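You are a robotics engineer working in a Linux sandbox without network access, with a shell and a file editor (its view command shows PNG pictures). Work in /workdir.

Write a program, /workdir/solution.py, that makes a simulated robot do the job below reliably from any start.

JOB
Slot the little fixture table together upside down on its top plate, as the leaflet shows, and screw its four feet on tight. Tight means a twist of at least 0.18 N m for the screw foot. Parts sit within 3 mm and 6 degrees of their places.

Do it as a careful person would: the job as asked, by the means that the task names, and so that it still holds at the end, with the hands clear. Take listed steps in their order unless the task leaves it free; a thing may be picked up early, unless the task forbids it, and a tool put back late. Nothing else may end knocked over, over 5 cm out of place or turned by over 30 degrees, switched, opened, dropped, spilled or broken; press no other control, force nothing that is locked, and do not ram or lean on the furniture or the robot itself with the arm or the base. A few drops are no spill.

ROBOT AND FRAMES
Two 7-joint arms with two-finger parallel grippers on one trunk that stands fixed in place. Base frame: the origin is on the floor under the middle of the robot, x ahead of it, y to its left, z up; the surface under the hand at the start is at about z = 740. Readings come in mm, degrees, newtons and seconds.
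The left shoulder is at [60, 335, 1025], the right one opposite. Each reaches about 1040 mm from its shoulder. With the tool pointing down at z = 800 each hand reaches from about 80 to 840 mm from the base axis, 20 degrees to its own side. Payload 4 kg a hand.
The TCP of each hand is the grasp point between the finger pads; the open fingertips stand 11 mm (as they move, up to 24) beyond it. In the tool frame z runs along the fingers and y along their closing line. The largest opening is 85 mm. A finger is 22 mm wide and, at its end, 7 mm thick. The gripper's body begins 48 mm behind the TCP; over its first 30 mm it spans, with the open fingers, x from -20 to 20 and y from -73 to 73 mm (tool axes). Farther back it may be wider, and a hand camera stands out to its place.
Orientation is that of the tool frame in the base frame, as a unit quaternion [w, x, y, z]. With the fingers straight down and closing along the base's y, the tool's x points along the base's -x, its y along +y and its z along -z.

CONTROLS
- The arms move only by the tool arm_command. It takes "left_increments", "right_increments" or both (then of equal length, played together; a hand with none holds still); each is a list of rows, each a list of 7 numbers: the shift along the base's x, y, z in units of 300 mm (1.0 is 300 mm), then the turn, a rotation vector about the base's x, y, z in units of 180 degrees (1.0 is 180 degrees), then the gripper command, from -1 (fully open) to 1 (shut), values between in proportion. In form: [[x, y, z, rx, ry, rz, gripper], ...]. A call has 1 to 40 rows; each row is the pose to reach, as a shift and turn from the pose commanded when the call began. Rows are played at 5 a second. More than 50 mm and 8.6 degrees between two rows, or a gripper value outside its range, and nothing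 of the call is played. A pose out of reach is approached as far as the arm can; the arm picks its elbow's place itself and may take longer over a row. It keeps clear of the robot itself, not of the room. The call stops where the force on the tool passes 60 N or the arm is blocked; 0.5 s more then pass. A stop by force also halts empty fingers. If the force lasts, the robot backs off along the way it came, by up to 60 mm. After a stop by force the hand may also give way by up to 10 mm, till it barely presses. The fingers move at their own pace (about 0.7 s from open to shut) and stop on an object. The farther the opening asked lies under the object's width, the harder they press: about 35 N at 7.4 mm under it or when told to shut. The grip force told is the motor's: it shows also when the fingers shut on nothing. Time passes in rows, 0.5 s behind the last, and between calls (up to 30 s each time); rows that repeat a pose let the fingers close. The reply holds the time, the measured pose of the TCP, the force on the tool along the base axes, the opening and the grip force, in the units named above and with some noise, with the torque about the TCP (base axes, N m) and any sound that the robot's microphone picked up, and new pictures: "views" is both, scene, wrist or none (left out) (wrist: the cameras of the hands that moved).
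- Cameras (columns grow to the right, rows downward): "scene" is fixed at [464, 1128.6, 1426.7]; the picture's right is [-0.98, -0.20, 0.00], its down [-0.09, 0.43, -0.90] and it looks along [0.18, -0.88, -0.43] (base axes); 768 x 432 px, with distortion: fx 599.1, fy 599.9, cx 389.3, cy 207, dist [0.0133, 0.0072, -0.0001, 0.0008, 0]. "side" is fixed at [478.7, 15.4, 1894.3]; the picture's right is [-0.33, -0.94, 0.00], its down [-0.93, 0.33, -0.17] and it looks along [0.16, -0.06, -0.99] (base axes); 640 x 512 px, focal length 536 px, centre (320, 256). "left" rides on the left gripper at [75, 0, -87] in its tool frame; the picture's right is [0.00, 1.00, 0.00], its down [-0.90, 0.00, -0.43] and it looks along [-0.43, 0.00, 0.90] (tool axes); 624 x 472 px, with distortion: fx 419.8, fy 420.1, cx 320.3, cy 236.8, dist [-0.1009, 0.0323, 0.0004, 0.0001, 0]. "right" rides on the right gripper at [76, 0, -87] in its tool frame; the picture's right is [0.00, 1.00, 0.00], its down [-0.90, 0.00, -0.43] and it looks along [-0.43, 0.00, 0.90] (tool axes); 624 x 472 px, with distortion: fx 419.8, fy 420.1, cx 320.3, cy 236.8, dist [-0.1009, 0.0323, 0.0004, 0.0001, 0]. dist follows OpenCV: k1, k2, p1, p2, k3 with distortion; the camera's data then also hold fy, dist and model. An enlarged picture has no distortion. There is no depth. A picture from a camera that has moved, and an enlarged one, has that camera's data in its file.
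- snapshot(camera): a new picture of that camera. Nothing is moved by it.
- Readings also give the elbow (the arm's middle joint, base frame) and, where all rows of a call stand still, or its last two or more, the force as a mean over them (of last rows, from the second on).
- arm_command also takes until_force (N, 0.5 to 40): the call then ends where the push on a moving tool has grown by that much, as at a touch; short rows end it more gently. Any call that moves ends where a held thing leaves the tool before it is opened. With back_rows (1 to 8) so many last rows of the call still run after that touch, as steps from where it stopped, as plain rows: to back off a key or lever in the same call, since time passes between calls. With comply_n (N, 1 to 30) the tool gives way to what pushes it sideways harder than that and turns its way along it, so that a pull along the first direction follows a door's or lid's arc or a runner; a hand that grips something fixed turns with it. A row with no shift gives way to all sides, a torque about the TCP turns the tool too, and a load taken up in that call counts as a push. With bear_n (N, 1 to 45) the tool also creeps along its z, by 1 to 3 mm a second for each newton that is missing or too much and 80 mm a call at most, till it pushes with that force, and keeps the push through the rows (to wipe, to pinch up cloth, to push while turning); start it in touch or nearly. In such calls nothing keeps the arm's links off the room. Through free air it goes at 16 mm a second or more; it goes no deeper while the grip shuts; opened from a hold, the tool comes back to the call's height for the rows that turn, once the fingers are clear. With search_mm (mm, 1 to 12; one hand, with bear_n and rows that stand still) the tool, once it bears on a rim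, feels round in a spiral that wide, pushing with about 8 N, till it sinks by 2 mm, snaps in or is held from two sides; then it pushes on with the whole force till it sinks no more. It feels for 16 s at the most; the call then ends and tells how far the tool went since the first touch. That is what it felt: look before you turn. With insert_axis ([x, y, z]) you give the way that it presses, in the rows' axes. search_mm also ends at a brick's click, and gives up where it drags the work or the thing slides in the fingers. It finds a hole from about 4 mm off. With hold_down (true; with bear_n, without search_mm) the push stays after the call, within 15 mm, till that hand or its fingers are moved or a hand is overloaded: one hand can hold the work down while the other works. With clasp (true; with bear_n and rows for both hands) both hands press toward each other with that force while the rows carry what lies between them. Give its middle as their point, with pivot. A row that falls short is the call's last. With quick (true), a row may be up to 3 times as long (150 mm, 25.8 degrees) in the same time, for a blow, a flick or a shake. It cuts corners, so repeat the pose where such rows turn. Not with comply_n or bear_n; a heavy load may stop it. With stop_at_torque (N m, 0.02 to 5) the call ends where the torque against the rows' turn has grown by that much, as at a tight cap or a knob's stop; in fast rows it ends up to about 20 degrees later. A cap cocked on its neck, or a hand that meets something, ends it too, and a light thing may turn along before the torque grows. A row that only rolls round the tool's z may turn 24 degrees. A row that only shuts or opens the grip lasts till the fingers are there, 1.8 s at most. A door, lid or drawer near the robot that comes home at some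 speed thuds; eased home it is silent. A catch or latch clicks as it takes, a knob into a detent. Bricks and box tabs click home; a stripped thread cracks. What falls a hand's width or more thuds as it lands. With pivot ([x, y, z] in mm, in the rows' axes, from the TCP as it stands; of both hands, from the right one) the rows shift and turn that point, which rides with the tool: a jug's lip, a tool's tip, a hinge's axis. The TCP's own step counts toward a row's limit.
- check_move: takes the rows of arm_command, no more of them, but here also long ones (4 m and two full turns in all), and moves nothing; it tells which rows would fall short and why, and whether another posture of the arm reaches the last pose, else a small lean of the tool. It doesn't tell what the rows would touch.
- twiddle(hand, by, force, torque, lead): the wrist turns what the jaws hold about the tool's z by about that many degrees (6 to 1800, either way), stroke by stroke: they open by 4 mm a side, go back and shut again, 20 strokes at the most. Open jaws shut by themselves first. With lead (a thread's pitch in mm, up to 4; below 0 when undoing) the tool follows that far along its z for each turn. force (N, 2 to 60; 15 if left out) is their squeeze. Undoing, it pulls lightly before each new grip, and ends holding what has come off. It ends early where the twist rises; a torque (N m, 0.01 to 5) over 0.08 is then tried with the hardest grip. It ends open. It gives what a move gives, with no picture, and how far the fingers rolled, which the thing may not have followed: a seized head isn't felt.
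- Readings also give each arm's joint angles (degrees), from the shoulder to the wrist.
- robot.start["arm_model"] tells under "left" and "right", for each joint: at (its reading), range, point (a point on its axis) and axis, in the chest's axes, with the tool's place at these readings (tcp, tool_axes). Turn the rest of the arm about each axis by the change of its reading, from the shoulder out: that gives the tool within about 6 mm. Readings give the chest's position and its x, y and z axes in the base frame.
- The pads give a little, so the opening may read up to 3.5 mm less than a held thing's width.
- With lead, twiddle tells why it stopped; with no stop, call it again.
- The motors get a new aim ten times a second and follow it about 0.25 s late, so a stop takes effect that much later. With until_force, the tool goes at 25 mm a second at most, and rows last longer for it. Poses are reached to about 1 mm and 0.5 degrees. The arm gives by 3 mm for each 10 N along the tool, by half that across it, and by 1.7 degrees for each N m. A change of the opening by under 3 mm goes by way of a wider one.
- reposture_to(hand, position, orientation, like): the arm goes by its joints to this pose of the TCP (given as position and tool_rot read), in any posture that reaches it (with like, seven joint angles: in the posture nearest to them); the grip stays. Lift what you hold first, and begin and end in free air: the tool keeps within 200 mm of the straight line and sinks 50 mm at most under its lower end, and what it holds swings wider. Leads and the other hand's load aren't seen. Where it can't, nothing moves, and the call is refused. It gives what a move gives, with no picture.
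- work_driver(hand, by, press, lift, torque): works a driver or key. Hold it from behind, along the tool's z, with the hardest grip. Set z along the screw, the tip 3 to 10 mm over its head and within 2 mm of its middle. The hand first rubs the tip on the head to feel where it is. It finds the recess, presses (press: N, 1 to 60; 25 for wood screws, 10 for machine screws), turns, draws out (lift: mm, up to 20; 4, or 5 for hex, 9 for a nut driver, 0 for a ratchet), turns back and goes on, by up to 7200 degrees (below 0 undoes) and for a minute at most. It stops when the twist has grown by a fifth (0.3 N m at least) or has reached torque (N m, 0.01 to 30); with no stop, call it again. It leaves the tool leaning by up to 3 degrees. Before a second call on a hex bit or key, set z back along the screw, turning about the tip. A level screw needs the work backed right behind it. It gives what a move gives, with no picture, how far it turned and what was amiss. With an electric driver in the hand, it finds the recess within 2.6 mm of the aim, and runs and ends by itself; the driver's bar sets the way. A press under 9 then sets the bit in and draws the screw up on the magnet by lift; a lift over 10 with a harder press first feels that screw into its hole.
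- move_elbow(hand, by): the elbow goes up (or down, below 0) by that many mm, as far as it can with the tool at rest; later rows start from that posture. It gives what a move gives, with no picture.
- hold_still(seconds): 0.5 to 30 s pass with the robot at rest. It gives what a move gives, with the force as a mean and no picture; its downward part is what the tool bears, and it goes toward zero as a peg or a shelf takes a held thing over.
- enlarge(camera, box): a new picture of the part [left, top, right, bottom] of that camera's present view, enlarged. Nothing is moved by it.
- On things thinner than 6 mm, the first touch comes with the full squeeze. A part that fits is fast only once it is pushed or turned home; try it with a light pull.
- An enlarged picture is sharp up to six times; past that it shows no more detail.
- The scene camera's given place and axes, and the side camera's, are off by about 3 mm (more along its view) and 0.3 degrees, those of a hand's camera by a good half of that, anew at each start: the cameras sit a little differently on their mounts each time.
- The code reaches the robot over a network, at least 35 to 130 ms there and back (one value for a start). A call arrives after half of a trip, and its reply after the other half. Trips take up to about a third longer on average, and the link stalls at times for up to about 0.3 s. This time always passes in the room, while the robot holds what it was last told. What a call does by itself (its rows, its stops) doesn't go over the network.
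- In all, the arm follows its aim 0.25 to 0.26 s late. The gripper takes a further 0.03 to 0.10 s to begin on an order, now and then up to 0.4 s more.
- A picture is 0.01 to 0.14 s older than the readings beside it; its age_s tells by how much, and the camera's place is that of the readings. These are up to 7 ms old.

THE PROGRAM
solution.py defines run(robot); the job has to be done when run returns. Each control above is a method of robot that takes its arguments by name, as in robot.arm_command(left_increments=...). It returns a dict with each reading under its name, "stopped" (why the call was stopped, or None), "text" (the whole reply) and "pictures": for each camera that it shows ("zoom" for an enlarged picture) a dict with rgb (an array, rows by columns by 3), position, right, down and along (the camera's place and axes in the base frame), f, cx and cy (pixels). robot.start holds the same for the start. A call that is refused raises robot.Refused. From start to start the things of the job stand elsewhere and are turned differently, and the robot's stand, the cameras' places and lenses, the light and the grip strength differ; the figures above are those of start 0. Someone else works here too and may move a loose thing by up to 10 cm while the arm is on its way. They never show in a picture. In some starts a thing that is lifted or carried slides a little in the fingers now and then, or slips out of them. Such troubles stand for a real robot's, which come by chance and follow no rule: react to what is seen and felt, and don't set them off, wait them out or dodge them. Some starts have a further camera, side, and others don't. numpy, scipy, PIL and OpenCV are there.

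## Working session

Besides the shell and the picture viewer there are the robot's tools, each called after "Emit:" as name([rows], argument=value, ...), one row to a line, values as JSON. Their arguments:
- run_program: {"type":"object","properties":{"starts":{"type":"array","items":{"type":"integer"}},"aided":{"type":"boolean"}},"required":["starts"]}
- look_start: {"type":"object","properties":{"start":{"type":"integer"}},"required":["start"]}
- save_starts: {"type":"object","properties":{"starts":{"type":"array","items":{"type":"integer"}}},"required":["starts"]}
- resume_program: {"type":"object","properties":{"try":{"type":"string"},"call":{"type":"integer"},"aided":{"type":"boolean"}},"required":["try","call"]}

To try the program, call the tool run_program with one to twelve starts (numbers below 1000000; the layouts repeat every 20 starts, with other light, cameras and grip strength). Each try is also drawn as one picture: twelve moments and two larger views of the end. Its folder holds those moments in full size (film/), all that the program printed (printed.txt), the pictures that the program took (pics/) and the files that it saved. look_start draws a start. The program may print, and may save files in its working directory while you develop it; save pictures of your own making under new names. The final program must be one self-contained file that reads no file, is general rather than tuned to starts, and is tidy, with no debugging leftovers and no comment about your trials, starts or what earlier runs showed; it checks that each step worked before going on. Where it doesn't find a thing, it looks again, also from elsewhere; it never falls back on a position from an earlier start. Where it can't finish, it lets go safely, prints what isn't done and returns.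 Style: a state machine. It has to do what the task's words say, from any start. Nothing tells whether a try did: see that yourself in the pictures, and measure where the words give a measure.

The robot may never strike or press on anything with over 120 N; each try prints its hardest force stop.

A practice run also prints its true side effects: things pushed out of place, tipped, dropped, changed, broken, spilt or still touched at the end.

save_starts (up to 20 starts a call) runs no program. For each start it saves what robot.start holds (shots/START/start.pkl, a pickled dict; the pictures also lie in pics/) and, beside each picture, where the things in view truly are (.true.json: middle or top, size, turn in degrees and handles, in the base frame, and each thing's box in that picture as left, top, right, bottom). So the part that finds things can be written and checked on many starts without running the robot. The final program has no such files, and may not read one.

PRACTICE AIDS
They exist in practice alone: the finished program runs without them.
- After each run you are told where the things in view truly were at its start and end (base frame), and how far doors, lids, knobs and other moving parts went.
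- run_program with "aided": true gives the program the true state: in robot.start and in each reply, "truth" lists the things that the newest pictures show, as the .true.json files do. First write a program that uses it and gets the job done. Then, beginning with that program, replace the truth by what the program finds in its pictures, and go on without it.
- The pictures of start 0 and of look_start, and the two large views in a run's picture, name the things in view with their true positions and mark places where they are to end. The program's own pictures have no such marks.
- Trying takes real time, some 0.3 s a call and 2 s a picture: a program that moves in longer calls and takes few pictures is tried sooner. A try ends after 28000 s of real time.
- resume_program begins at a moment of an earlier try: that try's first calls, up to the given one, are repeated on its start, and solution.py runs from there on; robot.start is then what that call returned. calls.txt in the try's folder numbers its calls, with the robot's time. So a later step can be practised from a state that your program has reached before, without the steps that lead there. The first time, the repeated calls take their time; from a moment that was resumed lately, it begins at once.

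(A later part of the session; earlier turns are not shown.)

View /workdir/v/a.png

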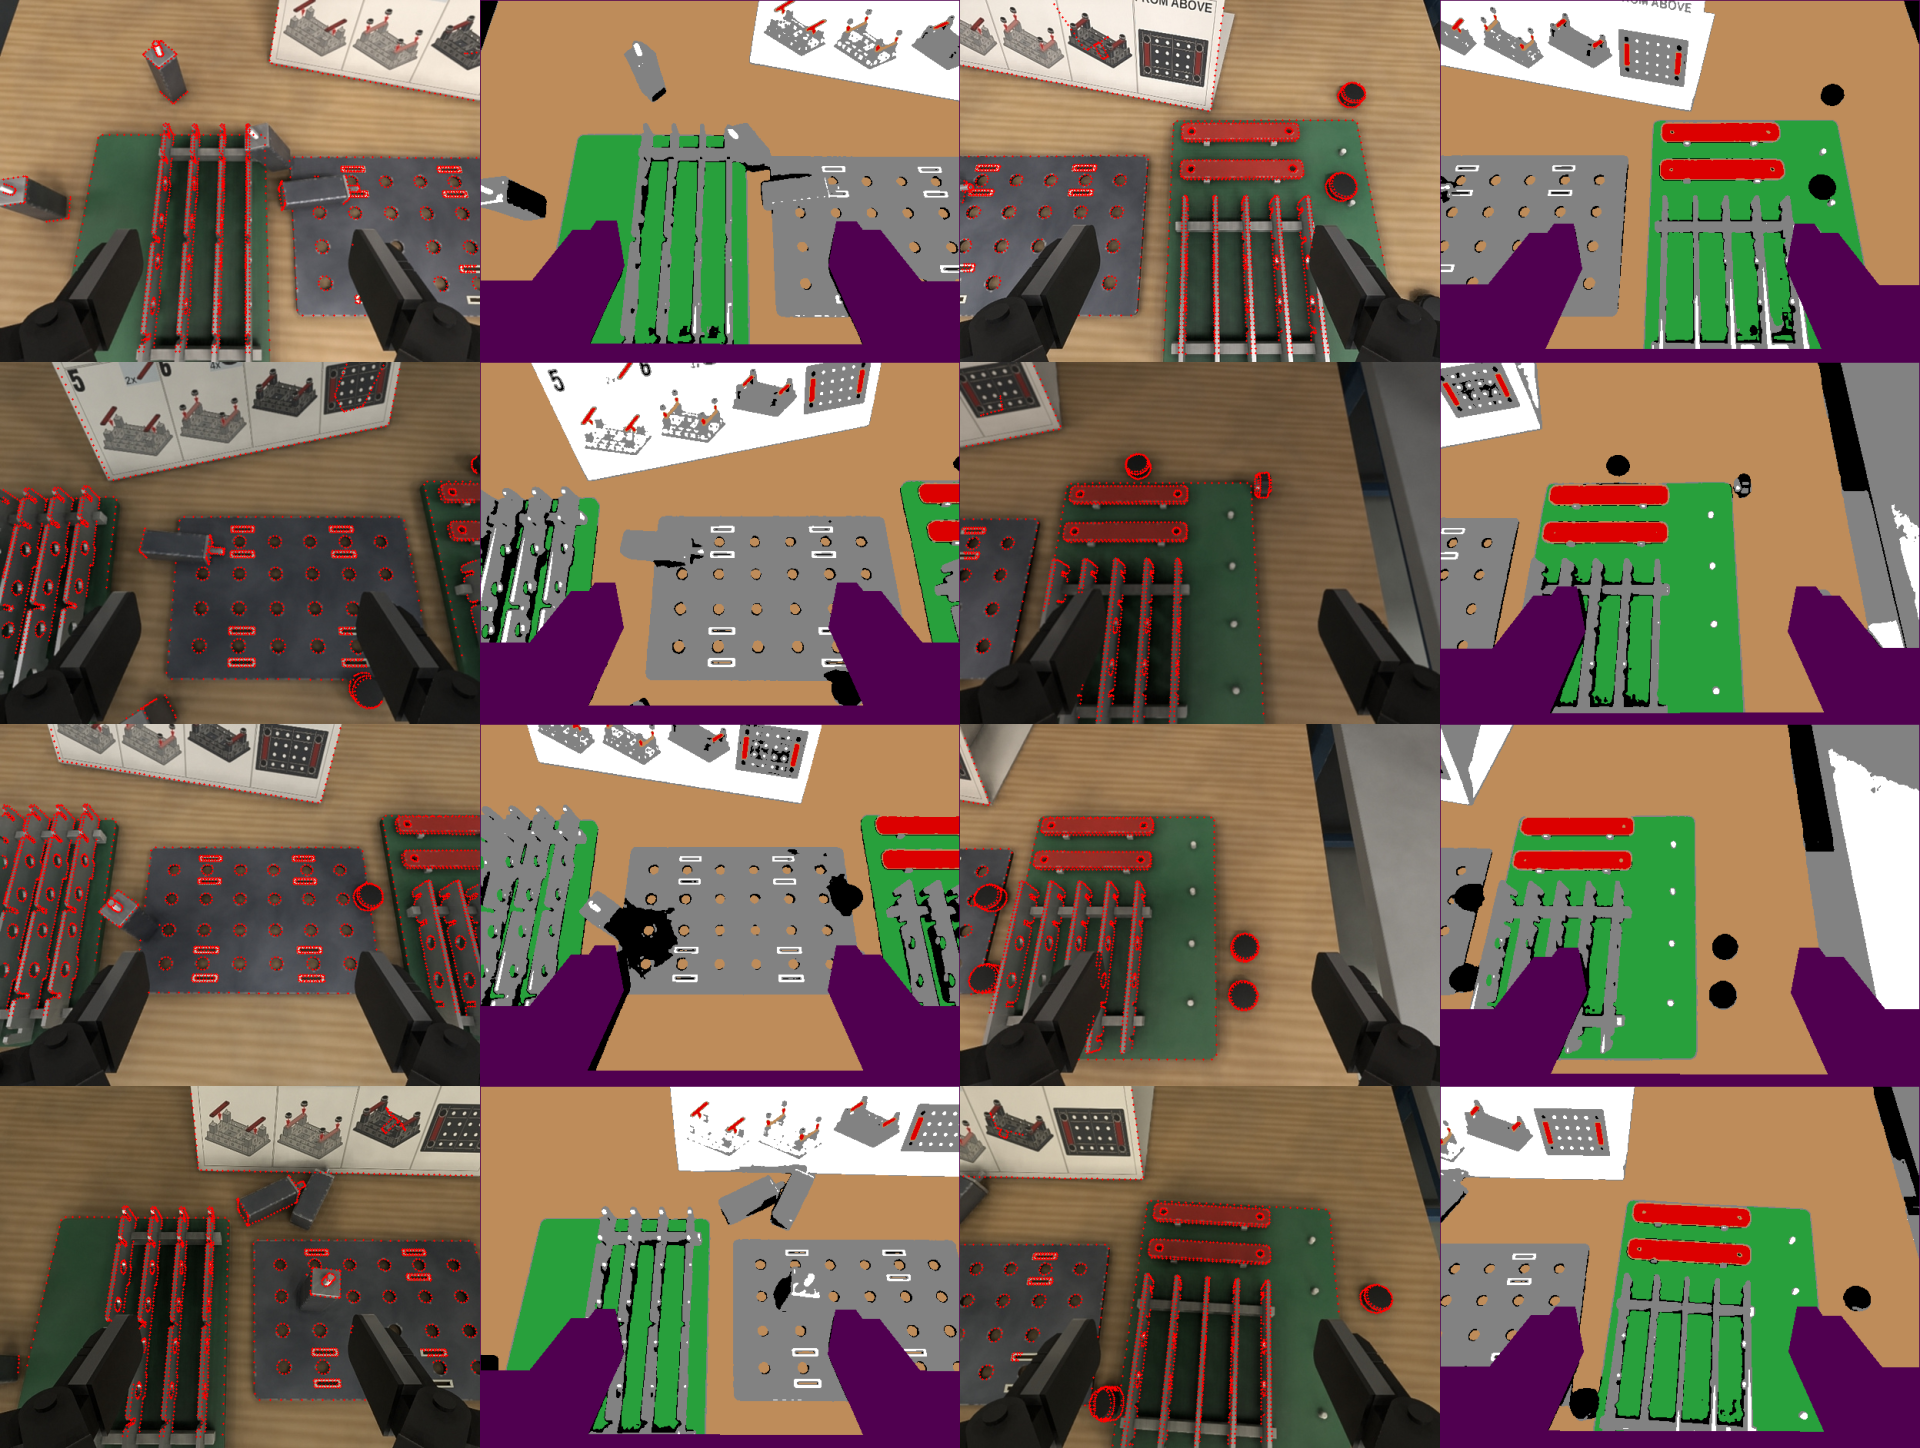

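```bash
cd /workdir && wc -l src/*.py exp/*.py tools/* && cat src/00_head.py src/10_shapes.py
```

```text
   78 src/00_head.py
  276 src/10_shapes.py
  230 src/20_vision.py
  161 src/30_arm.py
  133 src/40_bench.py
   47 exp/arm0.py
   52 exp/ba.py
   22 exp/ba2.py
  125 exp/common.py
   36 exp/dbg.py
   18 exp/e1.py
   23 exp/e2.py
   18 exp/e3.py
   24 exp/e4.py
   31 exp/e5.py
   12 exp/e6.py
   52 exp/e7.py
   28 exp/e8.py
    9 exp/e9.py
   17 exp/pnp.py
   21 exp/t1.py
    2 tools/b.sh
   22 tools/cam.py
   25 tools/h0.py
    2 tools/last
   42 tools/lib.py
   15 tools/mont.py
 1521 total
"""Slot the fixture table together on its top plate and screw its four feet on.

Units are mm, degrees and newtons.  A pose is a 4 x 4 matrix in the robot's base frame.
"""
import itertools
from collections import namedtuple
from functools import cached_property, lru_cache

import cv2
import numpy as np
from scipy import ndimage, optimize
from scipy.spatial.transform import Rotation

X, Y, Z = np.eye(3)
BENCH_HEIGHT = 740.0


# ---------------------------------------------------------------- poses

def shift(x=0.0, y=0.0, z=0.0):
    pose = np.eye(4)
    pose[:3, 3] = x, y, z
    return pose


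def turn(axis, degrees=1.0):
    pose = np.eye(4)
    pose[:3, :3] = cv2.Rodrigues(np.radians(degrees) * np.asarray(axis, float))[0]
    return pose


def inverse(pose):
    return np.linalg.inv(pose)


def carry(pose, points):
    """Points of a pose's own frame in the frame outside; a stack of poses gives a stack."""
    points = np.asarray(points, float)
    origin = pose[..., :3, 3] if points.ndim == 1 else pose[..., None, :3, 3]
    return points @ np.swapaxes(pose[..., :3, :3], -1, -2) + origin


def nudged(pose, step):
    """The pose shifted by step[:3] and turned about its origin by the vector step[3:]."""
    moved = turn(step[3:6]) @ pose
    moved[:3, 3] = pose[:3, 3] + step[:3]
    return moved


def raised(pose, height):
    return shift(z=height) @ pose


def step_between(start, end):
    rotation = Rotation.from_matrix(end[:3, :3] @ start[:3, :3].T)
    return np.r_[end[:3, 3] - start[:3, 3], rotation.as_rotvec(degrees=True)]


def heading(pose):
    return np.degrees(np.arctan2(pose[1, 0], pose[0, 0]))


def unit(vector):
    return vector / np.maximum(np.linalg.norm(vector, axis=-1, keepdims=True), 1e-12)


def length(vector):
    return np.linalg.norm(vector, axis=-1)


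def angle_between(a, b):
    return np.degrees(np.arccos(np.clip(np.sum(unit(a) * unit(b), axis=-1), -1, 1)))


def wrapped(degrees, period=360.0):
    return (degrees + period / 2) % period - period / 2


# ---------------------------------------------------------------- shapes

def rectangle(half_x, half_y, x=0.0, y=0.0):
    return np.array([[-1, -1], [1, -1], [1, 1], [-1, 1]]) * [half_x, half_y] + [x, y]


def circle(radius, x=0.0, y=0.0, sides=24):
    angles = np.arange(sides) * 2 * np.pi / sides
    return np.c_[np.cos(angles), np.sin(angles)] * radius / np.cos(np.pi / sides) + [x, y]


def rounded(half_x, half_y, radius):
    angles = np.radians(np.add.outer((180, 270, 0, 90), (0, 30, 60, 90)))
    middles = rectangle(half_x - radius, half_y - radius)[:, None]
    return (middles + radius * np.stack([np.cos(angles), np.sin(angles)], axis=-1)).reshape(-1, 2)


def rim(outline, z, facing=1, spacing=5.0):
    """Edge samples round a level face, which lies to the left of its outline.

    A sample is a point, the edge's direction and the normals of the two faces that meet there.
    """
    samples = []
    corners = np.c_[outline, np.full(len(outline), z)]
    for start, end in zip(corners, np.roll(corners, -1, axis=0)):
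        count = max(1, round(length(end - start) / spacing))
        along = unit(end - start)
        for share in (np.arange(count) + 0.5) / count:
            samples.append([start + share * (end - start), along, np.cross(along, Z), facing * Z])
    return np.array(samples)


def prism(outline, low, high, spacing=5.0):
    """Edge samples of an outline drawn out along z."""
    walls = unit(np.cross(np.c_[np.roll(outline, -1, axis=0) - outline, np.zeros(len(outline))], Z))
    count = max(1, round((high - low) / spacing))
    uprights = [[[*corner, low + (high - low) * (k + 0.5) / count], Z, before, after]
                for corner, before, after in zip(outline, np.roll(walls, 1, axis=0), walls)
                for k in range(count)]
    return np.concatenate([rim(outline, high, 1, spacing), rim(outline, low, -1, spacing), uprights])


def rib_edges(outline, holes):
    """Edge samples of a rib that stands on its edge, from its outline in x and z."""
    edges = [prism(np.array(outline, float), -2, 2, 4.0)]
    edges += [rim(circle(8, x, sides=16)[::-1], 2 * side, side)[:, [0, 1, 3, 3]]
              for x in holes for side in (1, -1)]
    return [np.concatenate(edges) @ turn(X, 90)[:3, :3].T]


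def notched_side(half_length, notches):
    """A rib's notched side, as its lower side from left to right."""
    notch = np.array([[-4.8, -18], [-2.3, -14], [-2.3, 0.3], [2.3, 0.3], [2.3, -14], [4.8, -18]])
    return np.vstack([[-half_length, -14], [2.5 - half_length, -18],
                      *[notch + [x, 0] for x in notches],
                      [half_length - 2.5, -18], [half_length, -14]])


def block(half_x, half_y, low, high, x=0.0, y=0.0, rounding=0.0):
    """A box, as its middle, its half sizes and the radius of its upright edges."""
    return [x, y, (low + high) / 2, half_x, half_y, (high - low) / 2, rounding]


def peg(radius, low, high, x=0.0, y=0.0):
    return block(radius, radius, low, high, x, y, radius)


def skin_of(blocks, spacing):
    """Points that cover the surface of the blocks."""
    skin = []
    for box in np.asarray(blocks, float):
        half, rounding = box[3:6], box[6]
        ticks = [np.linspace(-h, h, int(np.ceil(2 * h / spacing)) + 1) for h in half]
        points = np.stack(np.meshgrid(*ticks), axis=-1).reshape(-1, 3)
        points = points[np.any(np.abs(points) > half - 1e-6, axis=1)]
        core = np.clip(points[:, :2], rounding - half[:2], half[:2] - rounding)
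        out = points[:, :2] - core
        points[:, :2] = core + unit(out) * np.minimum(length(out), rounding)[:, None]
        skin.append(points + box[:3])
    return np.concatenate(skin)


def rests(base, period, step, tilts=()):
    """One way of lying: for each heading, the turns of the tilts that it may take on uneven ground."""
    return [np.array([turn(Z, yaw) @ turn(Y, tilt) @ base for tilt in (0, *tilts, *np.negative(tilts))])
            for yaw in np.arange(0, period, step)]


class Shape:
    """A kind of rigid thing.

    Edge samples are for the cameras and blocks for keeping clear of it.  The points of its spine
    show one of its colours from all sides.
    """

    def __init__(self, name, edges, blocks, colours=(), spine=((0, 0, 0),), ways_to_lie=()):
        self.name = name
        self.edges = np.concatenate(edges) if edges else np.zeros((0, 4, 3))
        bend = angle_between(self.edges[:, 2], self.edges[:, 3])
        self.smooth = (bend > 1) & (bend < 35)
        self.blocks = np.array(blocks, float)
        self.low = (self.blocks[:, :3] - self.blocks[:, 3:6]).min(axis=0)
        self.high = (self.blocks[:, :3] + self.blocks[:, 3:6]).max(axis=0)
        self.colours = colours
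        self.spine = np.array(spine, float)
        self.ways_to_lie = ways_to_lie

    @lru_cache(maxsize=32)
    def skin(self, spacing=8.0):
        return skin_of(self.blocks, spacing)

    def corners(self, margin=0.0):
        return np.array(list(itertools.product(*zip(self.low - margin, self.high + margin))))

    def facing(self, eyes, chosen=slice(None)):
        """Which edge samples show from these places, given in the shape's own frame."""
        edges = self.edges[chosen]
        first, second = (eyes @ edges[:, k].T > np.sum(edges[:, 0] * edges[:, k], axis=1)
                         for k in (2, 3))
        return np.where(self.smooth[chosen], first ^ second, first | second)


class Thing:
    """A shape at a pose."""

    def __init__(self, shape, pose):
        self.shape = shape
        self.pose = pose

    @property
    def middle(self):
        return self.pose[:3, 3]

    def distance(self, points, limit=30.0):
        """How far the points lie from the thing (below 0 inside it), up to the limit."""
        local = carry(inverse(self.pose), points)
        result = np.full(local.shape[:-1], float(limit))
        near = np.all((local > self.shape.low - limit) & (local < self.shape.high + limit), axis=-1)
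        if near.any():
            boxes = self.shape.blocks
            out = np.abs(local[near][:, None] - boxes[:, :3]) - boxes[:, 3:6]
            flat = out[..., :2] + boxes[:, 6:]
            side = length(np.maximum(flat, 0)) + np.minimum(flat.max(axis=-1), 0) - boxes[:, 6]
            gaps = (np.hypot(np.maximum(side, 0), np.maximum(out[..., 2], 0))
                    + np.minimum(np.maximum(side, out[..., 2]), 0))
            result[near] = np.minimum(gaps.min(axis=1), limit)
        return result

    def hides(self, eye, points):
        """Whether the thing stands between the eye and each point."""
        back = inverse(self.pose)
        eye = carry(back, eye)
        rays = carry(back, points) - eye
        rays[np.abs(rays) < 1e-9] = 1e-9
        boxes = self.shape.blocks
        half = boxes[:, 3:6] - 0.1 - boxes[:, 6:] * [0.3, 0.3, 0]
        first = (boxes[:, :3] - half - eye) / rays[:, None]
        second = (boxes[:, :3] + half - eye) / rays[:, None]
        enter = np.minimum(first, second).max(axis=-1)
        leave = np.maximum(first, second).min(axis=-1)
        return np.any((enter < leave) & (leave > 0) & (enter < 1 - 0.5 / length(rays)[:, None]), axis=1)


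HIDDEN, WOOD, GREEN, RED, BLACK, GREY, WHITE = range(7)
STEEL = (BLACK, GREY, WHITE)
UPRIGHT = np.eye(4)
SLIGHT_TILTS = (2, 4, 7, 10, 14, 19)
STEEP_TILTS = (5, 10, 17, 25, 34, 44)
LONG_RIB_X = (82.5, 47.5, -47.5, -82.5)
CROSS_RIB_Y = (132.5, 97.5, 0.0, -97.5, -132.5)
CORNERS = ((65, -115), (65, 115), (-65, -115), (-65, 115))
SLOTS = list(itertools.product(LONG_RIB_X, (-65.4, 65.4)))
HOLES = list(itertools.product((-64.5, -21.5, 21.5, 64.5), (-115, -69, -23, 23, 69, 115)))
TAB = np.array([[-12, -18], [-12, -21.7], [-10.2, -23.5], [10.2, -23.5], [12, -21.7], [12, -18]])
RIB_RESTS = [way for roll in (0, 90, -90) for way in rests(turn(X, roll), 180, 2, SLIGHT_TILTS)]

PLATE = Shape(
    "top plate",
    [rim(rectangle(100, 150), 0, spacing=12)[:, [0, 1, 3, 3]]]
    + [rim(rectangle(4.3, 15.6, *at), 0, spacing=3) for at in SLOTS]
    + [rim(rectangle(2.2, 12.5, *at)[::-1], 0, spacing=4) for at in SLOTS]
    + [rim(circle(8, *at, sides=12)[::-1], 0) for at in HOLES],
    [block(100, 150, -6, 0)], (BLACK, GREY))
LONG_RIB = Shape(
    "long rib",
    rib_edges([[-144, -18], *TAB - [65, 0], *TAB + [65, 0], [144, -18],
               *-notched_side(144, CROSS_RIB_Y[::-1])], (-69, -23, 23, 69)),
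    [block(144, 2, -18, -0.3), block(12, 2, -23.5, -18, -65), block(12, 2, -23.5, -18, 65)]
    + [block(half, 2, -0.3, 18, side * x) for side in (-1, 1)
       for x, half in ((48.75, 46.45), (115, 15.2), (139.4, 4.6))],
    STEEL, [(x, 0, z) for x in (-120, -85, -46, 46, 85, 120) for z in (-10, 10)], RIB_RESTS)
CROSS_RIB = Shape(
    "cross rib",
    rib_edges([*notched_side(94, LONG_RIB_X[::-1]), [94, 18], [-94, 18]], (-21.5, 21.5)),
    [block(94, 2, 0.3, 18), block(45.2, 2, -18, 0.3)]
    + [block(half, 2, -18, 0.3, side * x) for side in (-1, 1) for x, half in ((65, 15.2), (89.4, 4.6))],
    STEEL, [(x, 0, z) for x in (-70, -38, 0, 38, 70) for z in (-10, 10)], RIB_RESTS)
LEG = Shape(
    "stub leg",
    [prism(rounded(15, 15, 2), -40, 40), prism(circle(4, sides=12), 40, 58, 3.0)],
    [block(15, 15, -40, 40), peg(4, 40, 58)],
    STEEL, [(side, side, z) for side in (-7, 7) for z in (-30, 0, 30)],
    rests(UPRIGHT, 90, 11.25) + rests(turn(Y, 90), 360, 7.5, STEEP_TILTS))
BAR = Shape(
    "tie bar",
    [prism(rounded(78, 12, 6), -3, 3)]
    + [rim(circle(4.75, x, sides=16)[::-1], 3 * side, side)[:, [0, 1, 3, 3]]
       for x in (-65, 65) for side in (1, -1)],
    [block(78, 12, -3, 3, rounding=5)],
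    (RED,), [(x, 0, 0) for x in (-54, -27, 0, 27, 54)],
    rests(UPRIGHT, 180, 3, SLIGHT_TILTS + (26, 34)) + rests(turn(X, 90), 180, 3, SLIGHT_TILTS))
FOOT = Shape(
    "screw foot",
    [prism(circle(9, sides=12), -10, -6), prism(circle(16.7), -6, 6, 2.0), rim(circle(15), 9)],
    [peg(9, -10, -6), peg(17, -6, 6), peg(15, 6, 9)],
    (BLACK,), [(x, y, 0) for x, y in circle(10, sides=6)],
    [way for pitch in (0, 180, 90, -90) for way in rests(turn(Y, pitch), 180, 30, (12, 26, 42))])
LONG_RACK = Shape(
    "long rib rack",
    [rim(rectangle(150, 115), 0, spacing=10)[:, [0, 1, 3, 3]]],
    [block(150, 115, -12, 0)] + [block(5, 64, 0, 20, x, -42.5) for x in (-117, 117)], (GREEN,))
CROSS_RACK = Shape(
    "cross rib rack",
    [rim(rectangle(160, 128), 0, spacing=10)[:, [0, 1, 3, 3]]],
    [block(160, 128, -12, 0)] + [block(5, 82, 0, 18, x, 36) for x in (-120, 10)]
    + [peg(3, 0, 13, x, -100) for x in (-100, -30, 40, 110)]
    + [block(17, 4, 0, 7, x, y) for x in (83, 137) for y in (-9, 81)], (GREEN,))
LEAFLET = Shape(
    "leaflet",
    [rim(rectangle(148.5, 210, 148.5), 0, spacing=8)],
    [block(148.5, 210, -40, 0, 148.5)], (WHITE,),
    [(x, y, 0) for x in (7, 40) for y in (-203, -110, 110, 203)])
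LEAFLET_LEAN = shift(z=4) @ turn(Y, -60)
RACKED = {LONG_RACK: [(LONG_RIB, shift(0, y, 26)) for y in (-95, -60, -25, 10)],
          CROSS_RACK: [(CROSS_RIB, shift(-55, y, 22)) for y in (106, 71, 36, 1, -34)]
          + [(BAR, shift(x, 36, 10) @ turn(Z, 90)) for x in (83, 137)]}


def finger_reach(opening):
    """How far the fingertips stand beyond the TCP at this opening."""
    return np.sqrt(57.15 ** 2 - (opening / 2 - 5) ** 2) - 32.8


def finger_blocks(opening):
    """Tips, fingers, knuckles and the links behind them, in pairs."""
    tip, inner = finger_reach(opening), opening / 2
    return [block(half, (outer - start) / 2, tip - high, tip - low, 0, side * (inner + (outer + start) / 2))
            for half, start, outer, low, high in ((11, 0, 7.5, 0, 6), (11, 0, 14, 6, 39), (18, 1, 33, 39, 62),
                                                  (19, 10, max(64 - inner, 33), 56, 72))
            for side in (-1, 1)]


HAND_BODY = [block(20, 70, -92, -48), peg(44, -340, -92), block(22, 20, -125, -78, 80),
             block(22, 46, -175, -122, 60), block(12, 20, -125, -78, -44)]


def hand_shape(opening):
    return Shape("hand", [], finger_blocks(opening) + HAND_BODY)


@lru_cache(maxsize=None)
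def hand_skin(opening):
    fingers = finger_blocks(opening)
    return np.concatenate([skin_of(fingers[:2], 4.0), skin_of(fingers[2:4], 7.5), skin_of(fingers[4:], 17.0),
                           skin_of(HAND_BODY, 30.0)])


def clearance(skin, poses, obstacles, limit=30.0):
    """For each pose, the least distance between the skin at that pose and the obstacles."""
    points = carry(poses, skin)
    gaps = np.full(points.shape[:-2], float(limit))
    for thing in obstacles:
        gaps = np.minimum(gaps, thing.distance(points, limit).min(axis=-1))
    return gaps
```

```bash
cd /workdir && cat src/20_vision.py src/30_arm.py
```

```text
# ---------------------------------------------------------------- pictures

FLAT = np.diag([10.0, 10.0, 0.01, 0.001, 0.001, 10.0])
FREE = np.diag([10.0, 10.0, 10.0, 10.0, 10.0, 10.0])
WOOD_RGB = np.array([170, 135, 98], np.float32)
TONE_UNIT = 1e-4
DIRECTIONS = 8


class Picture:
    """An undistorted picture from a hand's camera, with the hands that may be in it."""

    def __init__(self, data, arm):
        self.rgb = data["rgb"]
        self.size = np.array(self.rgb.shape[1::-1])
        self.focal = data["f"]
        self.centre = np.array([data["cx"], data["cy"]]) - 0.5
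        self.arm = arm
        self.tool = arm.pose
        self.hands = [Thing(Shape("hand", [], finger_blocks(arm.width) + HAND_BODY[:1]), arm.pose),
                      Thing(hand_shape(arm.other.width), arm.other.pose)]
        smooth = cv2.GaussianBlur(self.rgb.astype(np.float32), (0, 0), 0.7)
        self.tones = (np.log(smooth + 20.0) / TONE_UNIT).astype(np.uint16)

    @property
    def pose(self):
        return self.tool @ self.arm.mount

    @property
    def eye(self):
        return self.pose[:3, 3]

    @cached_property
    def colours(self):
        """The name of each pixel's colour, with the bench's wood as the white balance."""
        rgb = cv2.GaussianBlur(self.rgb.astype(np.float32), (0, 0), 1.0) * WOOD_RGB / self.arm.wood
        red, green, blue = np.moveaxis(np.log(rgb + 8.0), -1, 0)
        colours = np.select(
            [red - green > 0.5, (red - green < -0.14) & (blue - green < -0.07), red - blue > 0.36,
             rgb[..., 1] < 62, rgb[..., 1] > 150],
            [RED, GREEN, WOOD, BLACK, WHITE], GREY).astype(np.uint8)
        for hand in self.hands:
            for box in hand.shape.blocks:
                corners = carry(hand.pose, Shape("block", [], [box]).corners())
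                if ((corners - self.eye) @ self.pose[:3, 2]).min() > 10:
                    cv2.fillConvexPoly(colours, cv2.convexHull(self.project(corners).astype(np.int32)), HIDDEN)
        colours[[0, -1]] = colours[:, [0, -1]] = HIDDEN
        return colours

    def project(self, points):
        local = (points - self.eye) @ self.pose[:3, :3]
        return local[..., :2] / np.maximum(local[..., 2:], 1.0) * self.focal + self.centre

    def shows(self, points, things=()):
        """Whether each point lies in the picture, with no hand and none of the things before it."""
        pixels = self.project(points)
        shown = np.all((pixels > 3) & (pixels < self.size - 4), axis=1)
        for thing in (*self.hands, *things):
            if shown.any():
                shown[shown] = ~thing.hides(self.eye, points[shown])
        return shown

    def colour_at(self, points):
        pixels = np.clip(self.project(points) + 0.5, 0, self.size - 1).astype(np.int32)
        return self.colours[pixels[..., 1], pixels[..., 0]]

    def edges_shown(self, thing, others):
        """The thing's edge samples that the picture should show, in the thing's own frame."""
        eye = carry(inverse(thing.pose), self.eye)
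        edges = thing.shape.edges[thing.shape.facing(eye)]
        edges = edges[np.abs(np.sum(unit(edges[:, 0] - eye) * edges[:, 1], axis=1)) < 0.96]
        return edges[self.shows(carry(thing.pose, edges[:, 0]), [thing, *others])]

    def contrast_across(self, edges, pose, reach):
        """Contrast along a short line across each edge sample.

        Gives the offsets along the lines, how far a step of the pose takes each sample along its
        line, and the contrasts.
        """
        points, along = carry(pose, edges[:, 0]), edges[:, 1] @ pose[:3, :3].T
        across = unit(np.cross(along, points - self.eye))
        pixel = max(np.median(length(points - self.eye)) / self.focal, reach / 16, 0.25)
        steps = int(np.ceil(max(reach / pixel, 1.5) * 2)) + 2
        offsets = np.arange(-steps, steps + 1) * pixel / 2
        lines = points[:, None] + offsets[:, None] * across[:, None]
        tones = sum(cv2.remap(self.tones, self.project(lines + k * along[:, None]).astype(np.float32), None,
                              cv2.INTER_LINEAR, borderMode=cv2.BORDER_REPLICATE) * (TONE_UNIT / 3)
                    for k in (-0.8, 0, 0.8))
        levers = np.c_[across, np.radians(np.cross(points - pose[:3, 3], across))]
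        return offsets[2:-2], levers, length(tones[:, 4:] - tones[:, :-4])

    def nearest_edges(self, thing, others, reach):
        """For the thing's edge samples: (levers, offsets of the picture's edges, their strengths)."""
        edges = self.edges_shown(thing, others)
        if not len(edges):
            return np.zeros((0, 6)), np.zeros(0), np.zeros(0)
        offsets, levers, contrast = self.contrast_across(edges, thing.pose, reach)
        before, here, after = contrast[:, :-2], contrast[:, 1:-1], contrast[:, 2:]
        strength = np.where((here >= before) & (here > after), here ** 2 / (here ** 2 + 0.1 ** 2), 0)
        best = np.argmax(strength * np.exp(-(offsets[1:-1] / offsets[-1]) ** 2), axis=1)
        before, here, after, strength = (values[np.arange(len(best)), best]
                                         for values in (before, here, after, strength))
        fine = np.clip((after - before) / np.maximum(4 * here - 2 * before - 2 * after, 1e-6), -0.5, 0.5)
        return levers, offsets[best + 1] + fine * (offsets[1] - offsets[0]), strength

    def edge_maps(self, distance):
        """How near each pixel lies to an edge of each direction, shrunk to a millimetre a pixel."""
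        scale = min(1.0, distance / self.focal)
        tones = cv2.resize(self.tones * np.float32(TONE_UNIT), None, fx=scale, fy=scale,
                           interpolation=cv2.INTER_AREA)
        along_x, along_y = (cv2.Sobel(tones, cv2.CV_32F, *order) / 8 for order in ((1, 0), (0, 1)))
        doubled = np.sum((along_x + 1j * along_y) ** 2, axis=-1)
        doubled /= np.abs(doubled) + 0.045 ** 2
        maps = [np.maximum((-doubled * np.exp(-2j * np.pi * k / DIRECTIONS)).real, 0).astype(np.float32) ** 2
                for k in range(DIRECTIONS)]
        return scale, np.stack([cv2.GaussianBlur(cv2.dilate(layer, np.ones((3, 3))), (0, 0), 1.2)
                                for layer in maps], axis=-1)


def colour_share(pictures, points, colours, axis=()):
    """In what share of their views the points show one of the colours; 0 where there is no view."""
    right = seen = 0
    for picture in pictures:
        found = picture.colour_at(points)
        right = right + np.isin(found, colours).sum(axis=axis)
        seen = seen + (found != HIDDEN).sum(axis=axis)
    return right / np.maximum(seen, 1)


def settle(rows, gaps, weights, amounts, reach):
    """Small amounts for which rows @ amounts meets the gaps, with no heed to those far out."""
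    for scale in (1.0, 0.6, 0.4, 0.3, 0.3):
        trusted = rows.T * weights / (1 + ((gaps - rows @ amounts) / (scale * reach)) ** 2) ** 2
        amounts = np.linalg.solve(trusted @ rows + np.eye(len(amounts)), trusted @ gaps)
    return amounts


def fit(shape, pose, pictures, others=(), freedom=FREE, reaches=(3.0, 2.0, 1.2, 0.8)):
    """Draw the shape's edges onto those in the pictures.

    Each row of freedom is a step (shift, turn) that the pose may well be off by.  Gives the pose,
    and the share of the edges that are found where that pose has them.
    """
    start, amounts, support = pose, np.zeros(len(freedom)), 0.0
    for reach in reaches:
        found = [picture.nearest_edges(Thing(shape, pose), others, reach) for picture in pictures]
        levers, offsets, weights = map(np.concatenate, zip(*found))
        if len(offsets) < 10:
            return pose, 0.0
        slack = np.repeat([0.6 + 0.6 * length(pose[:3, 3] - picture.eye) / picture.focal for picture in pictures],
                          [len(each[1]) for each in found])
        rows = levers @ freedom.T
        gaps = offsets + rows @ amounts
        amounts = settle(rows, gaps, weights, amounts, reach)
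        pose = nudged(start, amounts @ freedom)
        support = np.mean(weights * (np.abs(gaps - rows @ amounts) < slack))
    return pose, support


def slide_onto(shape, pose, pictures, others, steps):
    """The pose after that one of the small steps which puts most contrast under the edges."""
    scores = np.zeros(len(steps))
    for picture in pictures:
        edges = picture.edges_shown(Thing(shape, pose), others)
        if len(edges):
            swing = np.radians(length(steps[:, 3:]).max()) * length(edges[:, 0]).max()
            offsets, levers, contrast = picture.contrast_across(edges, pose, length(steps[:, :3]).max() + swing)
            index = (steps @ levers.T - offsets[0]) / (offsets[1] - offsets[0]) + 0.5
            index = np.clip(index, 0, len(offsets) - 1).astype(np.int32)
            scores += (contrast / (contrast + 0.2))[np.arange(len(edges)), index].sum(axis=1)
    return nudged(pose, steps[np.argmax(scores - 1e-3 * length(steps))])


def grid_of_steps(spans, counts):
    """All sums of the steps in spans, each taken from minus to plus itself."""
    return np.array(list(itertools.product(*(np.linspace(-1, 1, count) for count in counts)))) @ spans


def flat_steps(span, turn_span):
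    return grid_of_steps(np.diag([span, span, 0, 0, 0, turn_span])[[0, 1, 5]], (15, 15, 9))


def in_batches(function, poses, size=4000):
    return np.concatenate([function(poses[first:first + size]) for first in range(0, len(poses), size)] or [[]])


def likeness(shape, poses, pictures, samples):
    """For each of many poses, how well so many of the shape's edge samples meet the pictures' edges."""
    chosen = np.random.default_rng(0).permutation(len(shape.edges))[:samples]
    edges = shape.edges[chosen]
    ends = np.r_[edges[:, 0], edges[:, 0] + edges[:, 1]]
    ends = np.c_[ends, np.ones(len(ends))].astype(np.float32).T
    sums = np.zeros((len(poses), 2))

    def meet(batch):
        local = (inverse(picture.pose) @ batch)[:, :3].astype(np.float32)
        x, y, depth = np.moveaxis(local @ ends, 1, 0)
        pixels = (x + 1j * y) * (picture.focal / np.maximum(depth, 1)) + complex(*picture.centre + 0.5)
        at, ahead = np.split(pixels, 2, axis=1)
        layer = np.rint(np.angle(ahead - at) * (DIRECTIONS / np.pi)).astype(np.int32) % DIRECTIONS
        column, row = np.clip(at.real, 0, picture.size[0] - 1), np.clip(at.imag, 0, picture.size[1] - 1)
        shown = (shape.facing(-np.einsum("nij,ni->nj", local[..., :3], local[..., 3]), chosen)
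                 & (picture.colours[row.astype(np.int32), column.astype(np.int32)] != HIDDEN))
        met = maps[np.minimum(row * scale, len(maps) - 1).astype(np.int32),
                   np.minimum(column * scale, maps.shape[1] - 1).astype(np.int32), layer]
        return np.c_[(met * shown).sum(axis=1), shown.sum(axis=1)]

    for picture in pictures:
        in_view = picture.colour_at(poses[:, :3, 3]) != HIDDEN
        if in_view.any():
            scale, maps = picture.edge_maps(np.median(length(poses[in_view, :3, 3] - picture.eye)))
            sums[in_view] += in_batches(meet, poses[in_view])
    return sums[:, 0] / (sums[:, 1] + 0.2 * len(chosen))


def best_poses(shape, poses, pictures, count):
    """So many of the poses, unlike each other, at which the shape best matches the pictures."""
    share = in_batches(lambda batch: colour_share(pictures, carry(batch, shape.spine), shape.colours, -1), poses)
    poses, share = poses[share > 0.6], share[share > 0.6]
    for samples, keep in ((36, 8000), (240, 2000)):
        order = np.argsort(-likeness(shape, poses, pictures, samples) * share)[:keep]
        poses, share = poses[order], share[order]
    best = []
    while len(poses) and len(best) < count:
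        best.append(poses[0].astype(float))
        poses = poses[(length(poses[:, :3, 3] - poses[0, :3, 3]) > 12)
                      | (angle_between(poses[:, :3, 2], poses[0, :3, 2]) > 50)]
    return best

# ---------------------------------------------------------------- the arms

UPPER_ARM, FOREARM, WRIST_TO_TCP = 420.8, 314.4, 309.5
LONGEST_STRETCH = 727.0
WIDEST = 85.0
DOWN = turn(Y, 180)
ROW_UNITS = np.array([300.0, 300.0, 300.0, 180.0, 180.0, 180.0])


class Setback(Exception):
    """A step went otherwise than meant; the job looks round and takes it up again."""


class Rig:
    """The robot with its newest readings."""

    def __init__(self, robot):
        self.robot = robot
        self.readings = robot.start
        self.arms = (Arm(self, "left"), Arm(self, "right"))

    def call(self, control, **arguments):
        """Run a control that moves; gives why it was stopped, or None."""
        try:
            self.readings = getattr(self.robot, control)(**arguments)
        except self.robot.Refused as refusal:
            raise Setback(f"{control} was refused: {refusal}") from None
        return self.readings["stopped"]

    def play(self, routes, **options):
        """Play each arm's poses as rows; gives why the arms stopped, or None."""
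        for first in range(0, max(map(len, routes.values())), 40):
            parts = {arm: poses[first:first + 40] for arm, poses in routes.items()}
            stopped = self.call("arm_command", **options,
                                **{f"{arm.name}_increments": arm.rows(part) for arm, part in parts.items()})
            for arm, part in parts.items():
                arm.follow_aim(part[-1], stopped)
            if stopped:
                return stopped
        return None


class Arm:
    """One arm: its readings, its reach, its moves and its camera."""

    def __init__(self, rig, name):
        self.rig = rig
        self.name = name
        self.side = 1 if name == "left" else -1
        self.shoulder = np.add(rig.readings["chest position"], rig.readings["arm_model"][name]["point"][1])
        self.opening = WIDEST
        self.aim = self.pose
        first = rig.robot.snapshot(camera=name)["pictures"][name]
        camera = shift(*first["position"])
        camera[:3, :3] = Rotation.from_matrix(np.c_[first["right"], first["down"], first["along"]]).as_matrix()
        self.mount = inverse(self.pose) @ camera
        self.lens = Picture(first, np.eye(4), [])

    def reading(self, what):
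        return np.array(self.rig.readings[f"{self.name}_{what}"], float)

    @property
    def other(self):
        return self.rig.arms[self.side > 0]

    @property
    def pose(self):
        pose = shift(*self.reading("position"))
        pose[:3, :3] = Rotation.from_quat(np.roll(self.reading("tool_rot"), -1)).as_matrix()
        return pose

    @property
    def width(self):
        return float(self.reading("grip_width"))

    def posture(self, poses):
        """About how the arm stands at these poses: shoulder to wrist, the wrist's bend and its roll."""
        span = poses[..., :3, 3] - WRIST_TO_TCP * poses[..., :3, 2] - self.shoulder
        stretch = np.clip(length(span), 200, UPPER_ARM + FOREARM - 1)[..., None]
        ahead = (UPPER_ARM ** 2 - FOREARM ** 2 + stretch ** 2) / (2 * stretch)
        out = unit(np.cross(Z, span))
        elbow_way = 0.92 * np.cross(unit(span), out) + 0.39 * self.side * out
        forearm = (stretch - ahead) * unit(span) - np.sqrt(UPPER_ARM ** 2 - ahead ** 2) * elbow_way
        x, y, z = np.moveaxis(np.einsum("...i,...ij->...j", forearm, poses[..., :3, :3]), -1, 0)
        return length(span), np.degrees(np.arctan2(np.hypot(x, y), z)), -self.side * np.degrees(np.arctan2(y, x))

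    def reaches(self, poses, spare=0.0):
        stretch, bend, roll = self.posture(poses)
        return (stretch > 300) & (stretch < LONGEST_STRETCH - spare) & (bend > 18) & (bend < 110) & (abs(roll) < 150)

    def within_reach(self, pose):
        """The pose, leaned about the TCP by as much as the arm needs to get there."""
        axis = unit(np.cross(pose[:3, 2], pose[:3, 3] - self.shoulder))
        for lean in range(60):
            leaned = nudged(pose, np.r_[0, 0, 0, lean * axis])
            stretch, bend, _ = self.posture(leaned)
            if stretch < LONGEST_STRETCH + 4 and bend < 114:
                break
        return leaned

    def route(self, stations, pace=45.0, start=None):
        """Rows' poses through the stations, rolling the way round that the wrist allows."""
        roll = self.reading("joint angles")[6] if start is None else self.posture(start)[2]
        start = self.aim if start is None else start
        poses = []
        for end in stations:
            swing = unit(np.cross(start[:3, 2], end[:3, 2])) * angle_between(start[:3, 2], end[:3, 2])
            twist = heading(inverse(turn(swing) @ start) @ end)
            if abs(twist) > 10:
                wanted = self.side * (self.posture(end)[2] - roll)
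                twist = wanted + wrapped(twist - wanted)
            step = np.r_[end[:3, 3] - start[:3, 3], swing]
            count = int(max(length(step[:3]) / pace, np.hypot(length(swing), twist) / min(7.0, pace))) + 1
            poses += [nudged(start, step * k / count) @ turn(Z, twist * k / count) for k in range(1, count + 1)]
            start, roll = end, self.posture(end)[2]
        return poses

    def rows(self, poses):
        grip = float(np.clip(1 - 2 * self.opening / WIDEST, -1, 1))
        return [[*(step_between(self.aim, pose) / ROW_UNITS).tolist(), grip] for pose in poses]

    def follow_aim(self, end, stopped):
        """Keep track of the commanded pose, from which the next rows count."""
        if not stopped:
            self.aim = end
        elif "row's line" in self.rig.readings["text"]:
            step, got = step_between(self.aim, end), step_between(self.aim, self.pose)
            self.aim = nudged(self.aim, step * (got @ step) / max(step @ step, 1e-9))
        else:
            self.aim = self.pose

    def play(self, poses, opening=None, **options):
        if opening is not None:
            self.opening = opening
        return self.rig.play({self: list(poses)}, **options)

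    def move(self, *stations, pace=45.0, opening=None, **options):
        poses = self.route(stations, pace)
        return self.play(poses + poses[-1:], opening, **options)

    def trim(self, share=1.0):
        """In free air, count what the hand hangs beside its aim as part of the aim."""
        self.aim = nudged(self.aim, share * step_between(self.aim, self.pose))

    def grip(self, opening):
        self.play([self.aim] * 2, opening)

    def picture(self, subject=None):
        """A picture from the hand's camera: all of its view, or enlarged round the subject's points."""
        camera = self.pose @ self.mount
        size = np.array(self.lens.rgb.shape[1::-1])
        middle, share = size / 2, 1.0
        if subject is not None:
            pixels = np.clip(self.lens.project(carry(inverse(camera), subject)), 0, size)
            share = np.clip(np.max(np.ptp(pixels, axis=0) / size), 0.18, 1.0)
            middle = np.clip((pixels.min(axis=0) + pixels.max(axis=0)) / 2, share * size / 2, size - share * size / 2)
        box = np.rint(np.r_[middle - share * size / 2, middle + share * size / 2]).astype(int).tolist()
        data = self.rig.robot.enlarge(camera=self.name, box=box)["pictures"]["zoom"]
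        return Picture(data, camera, [Thing(hand_shape(arm.width), arm.pose) for arm in (self, self.other)])
```

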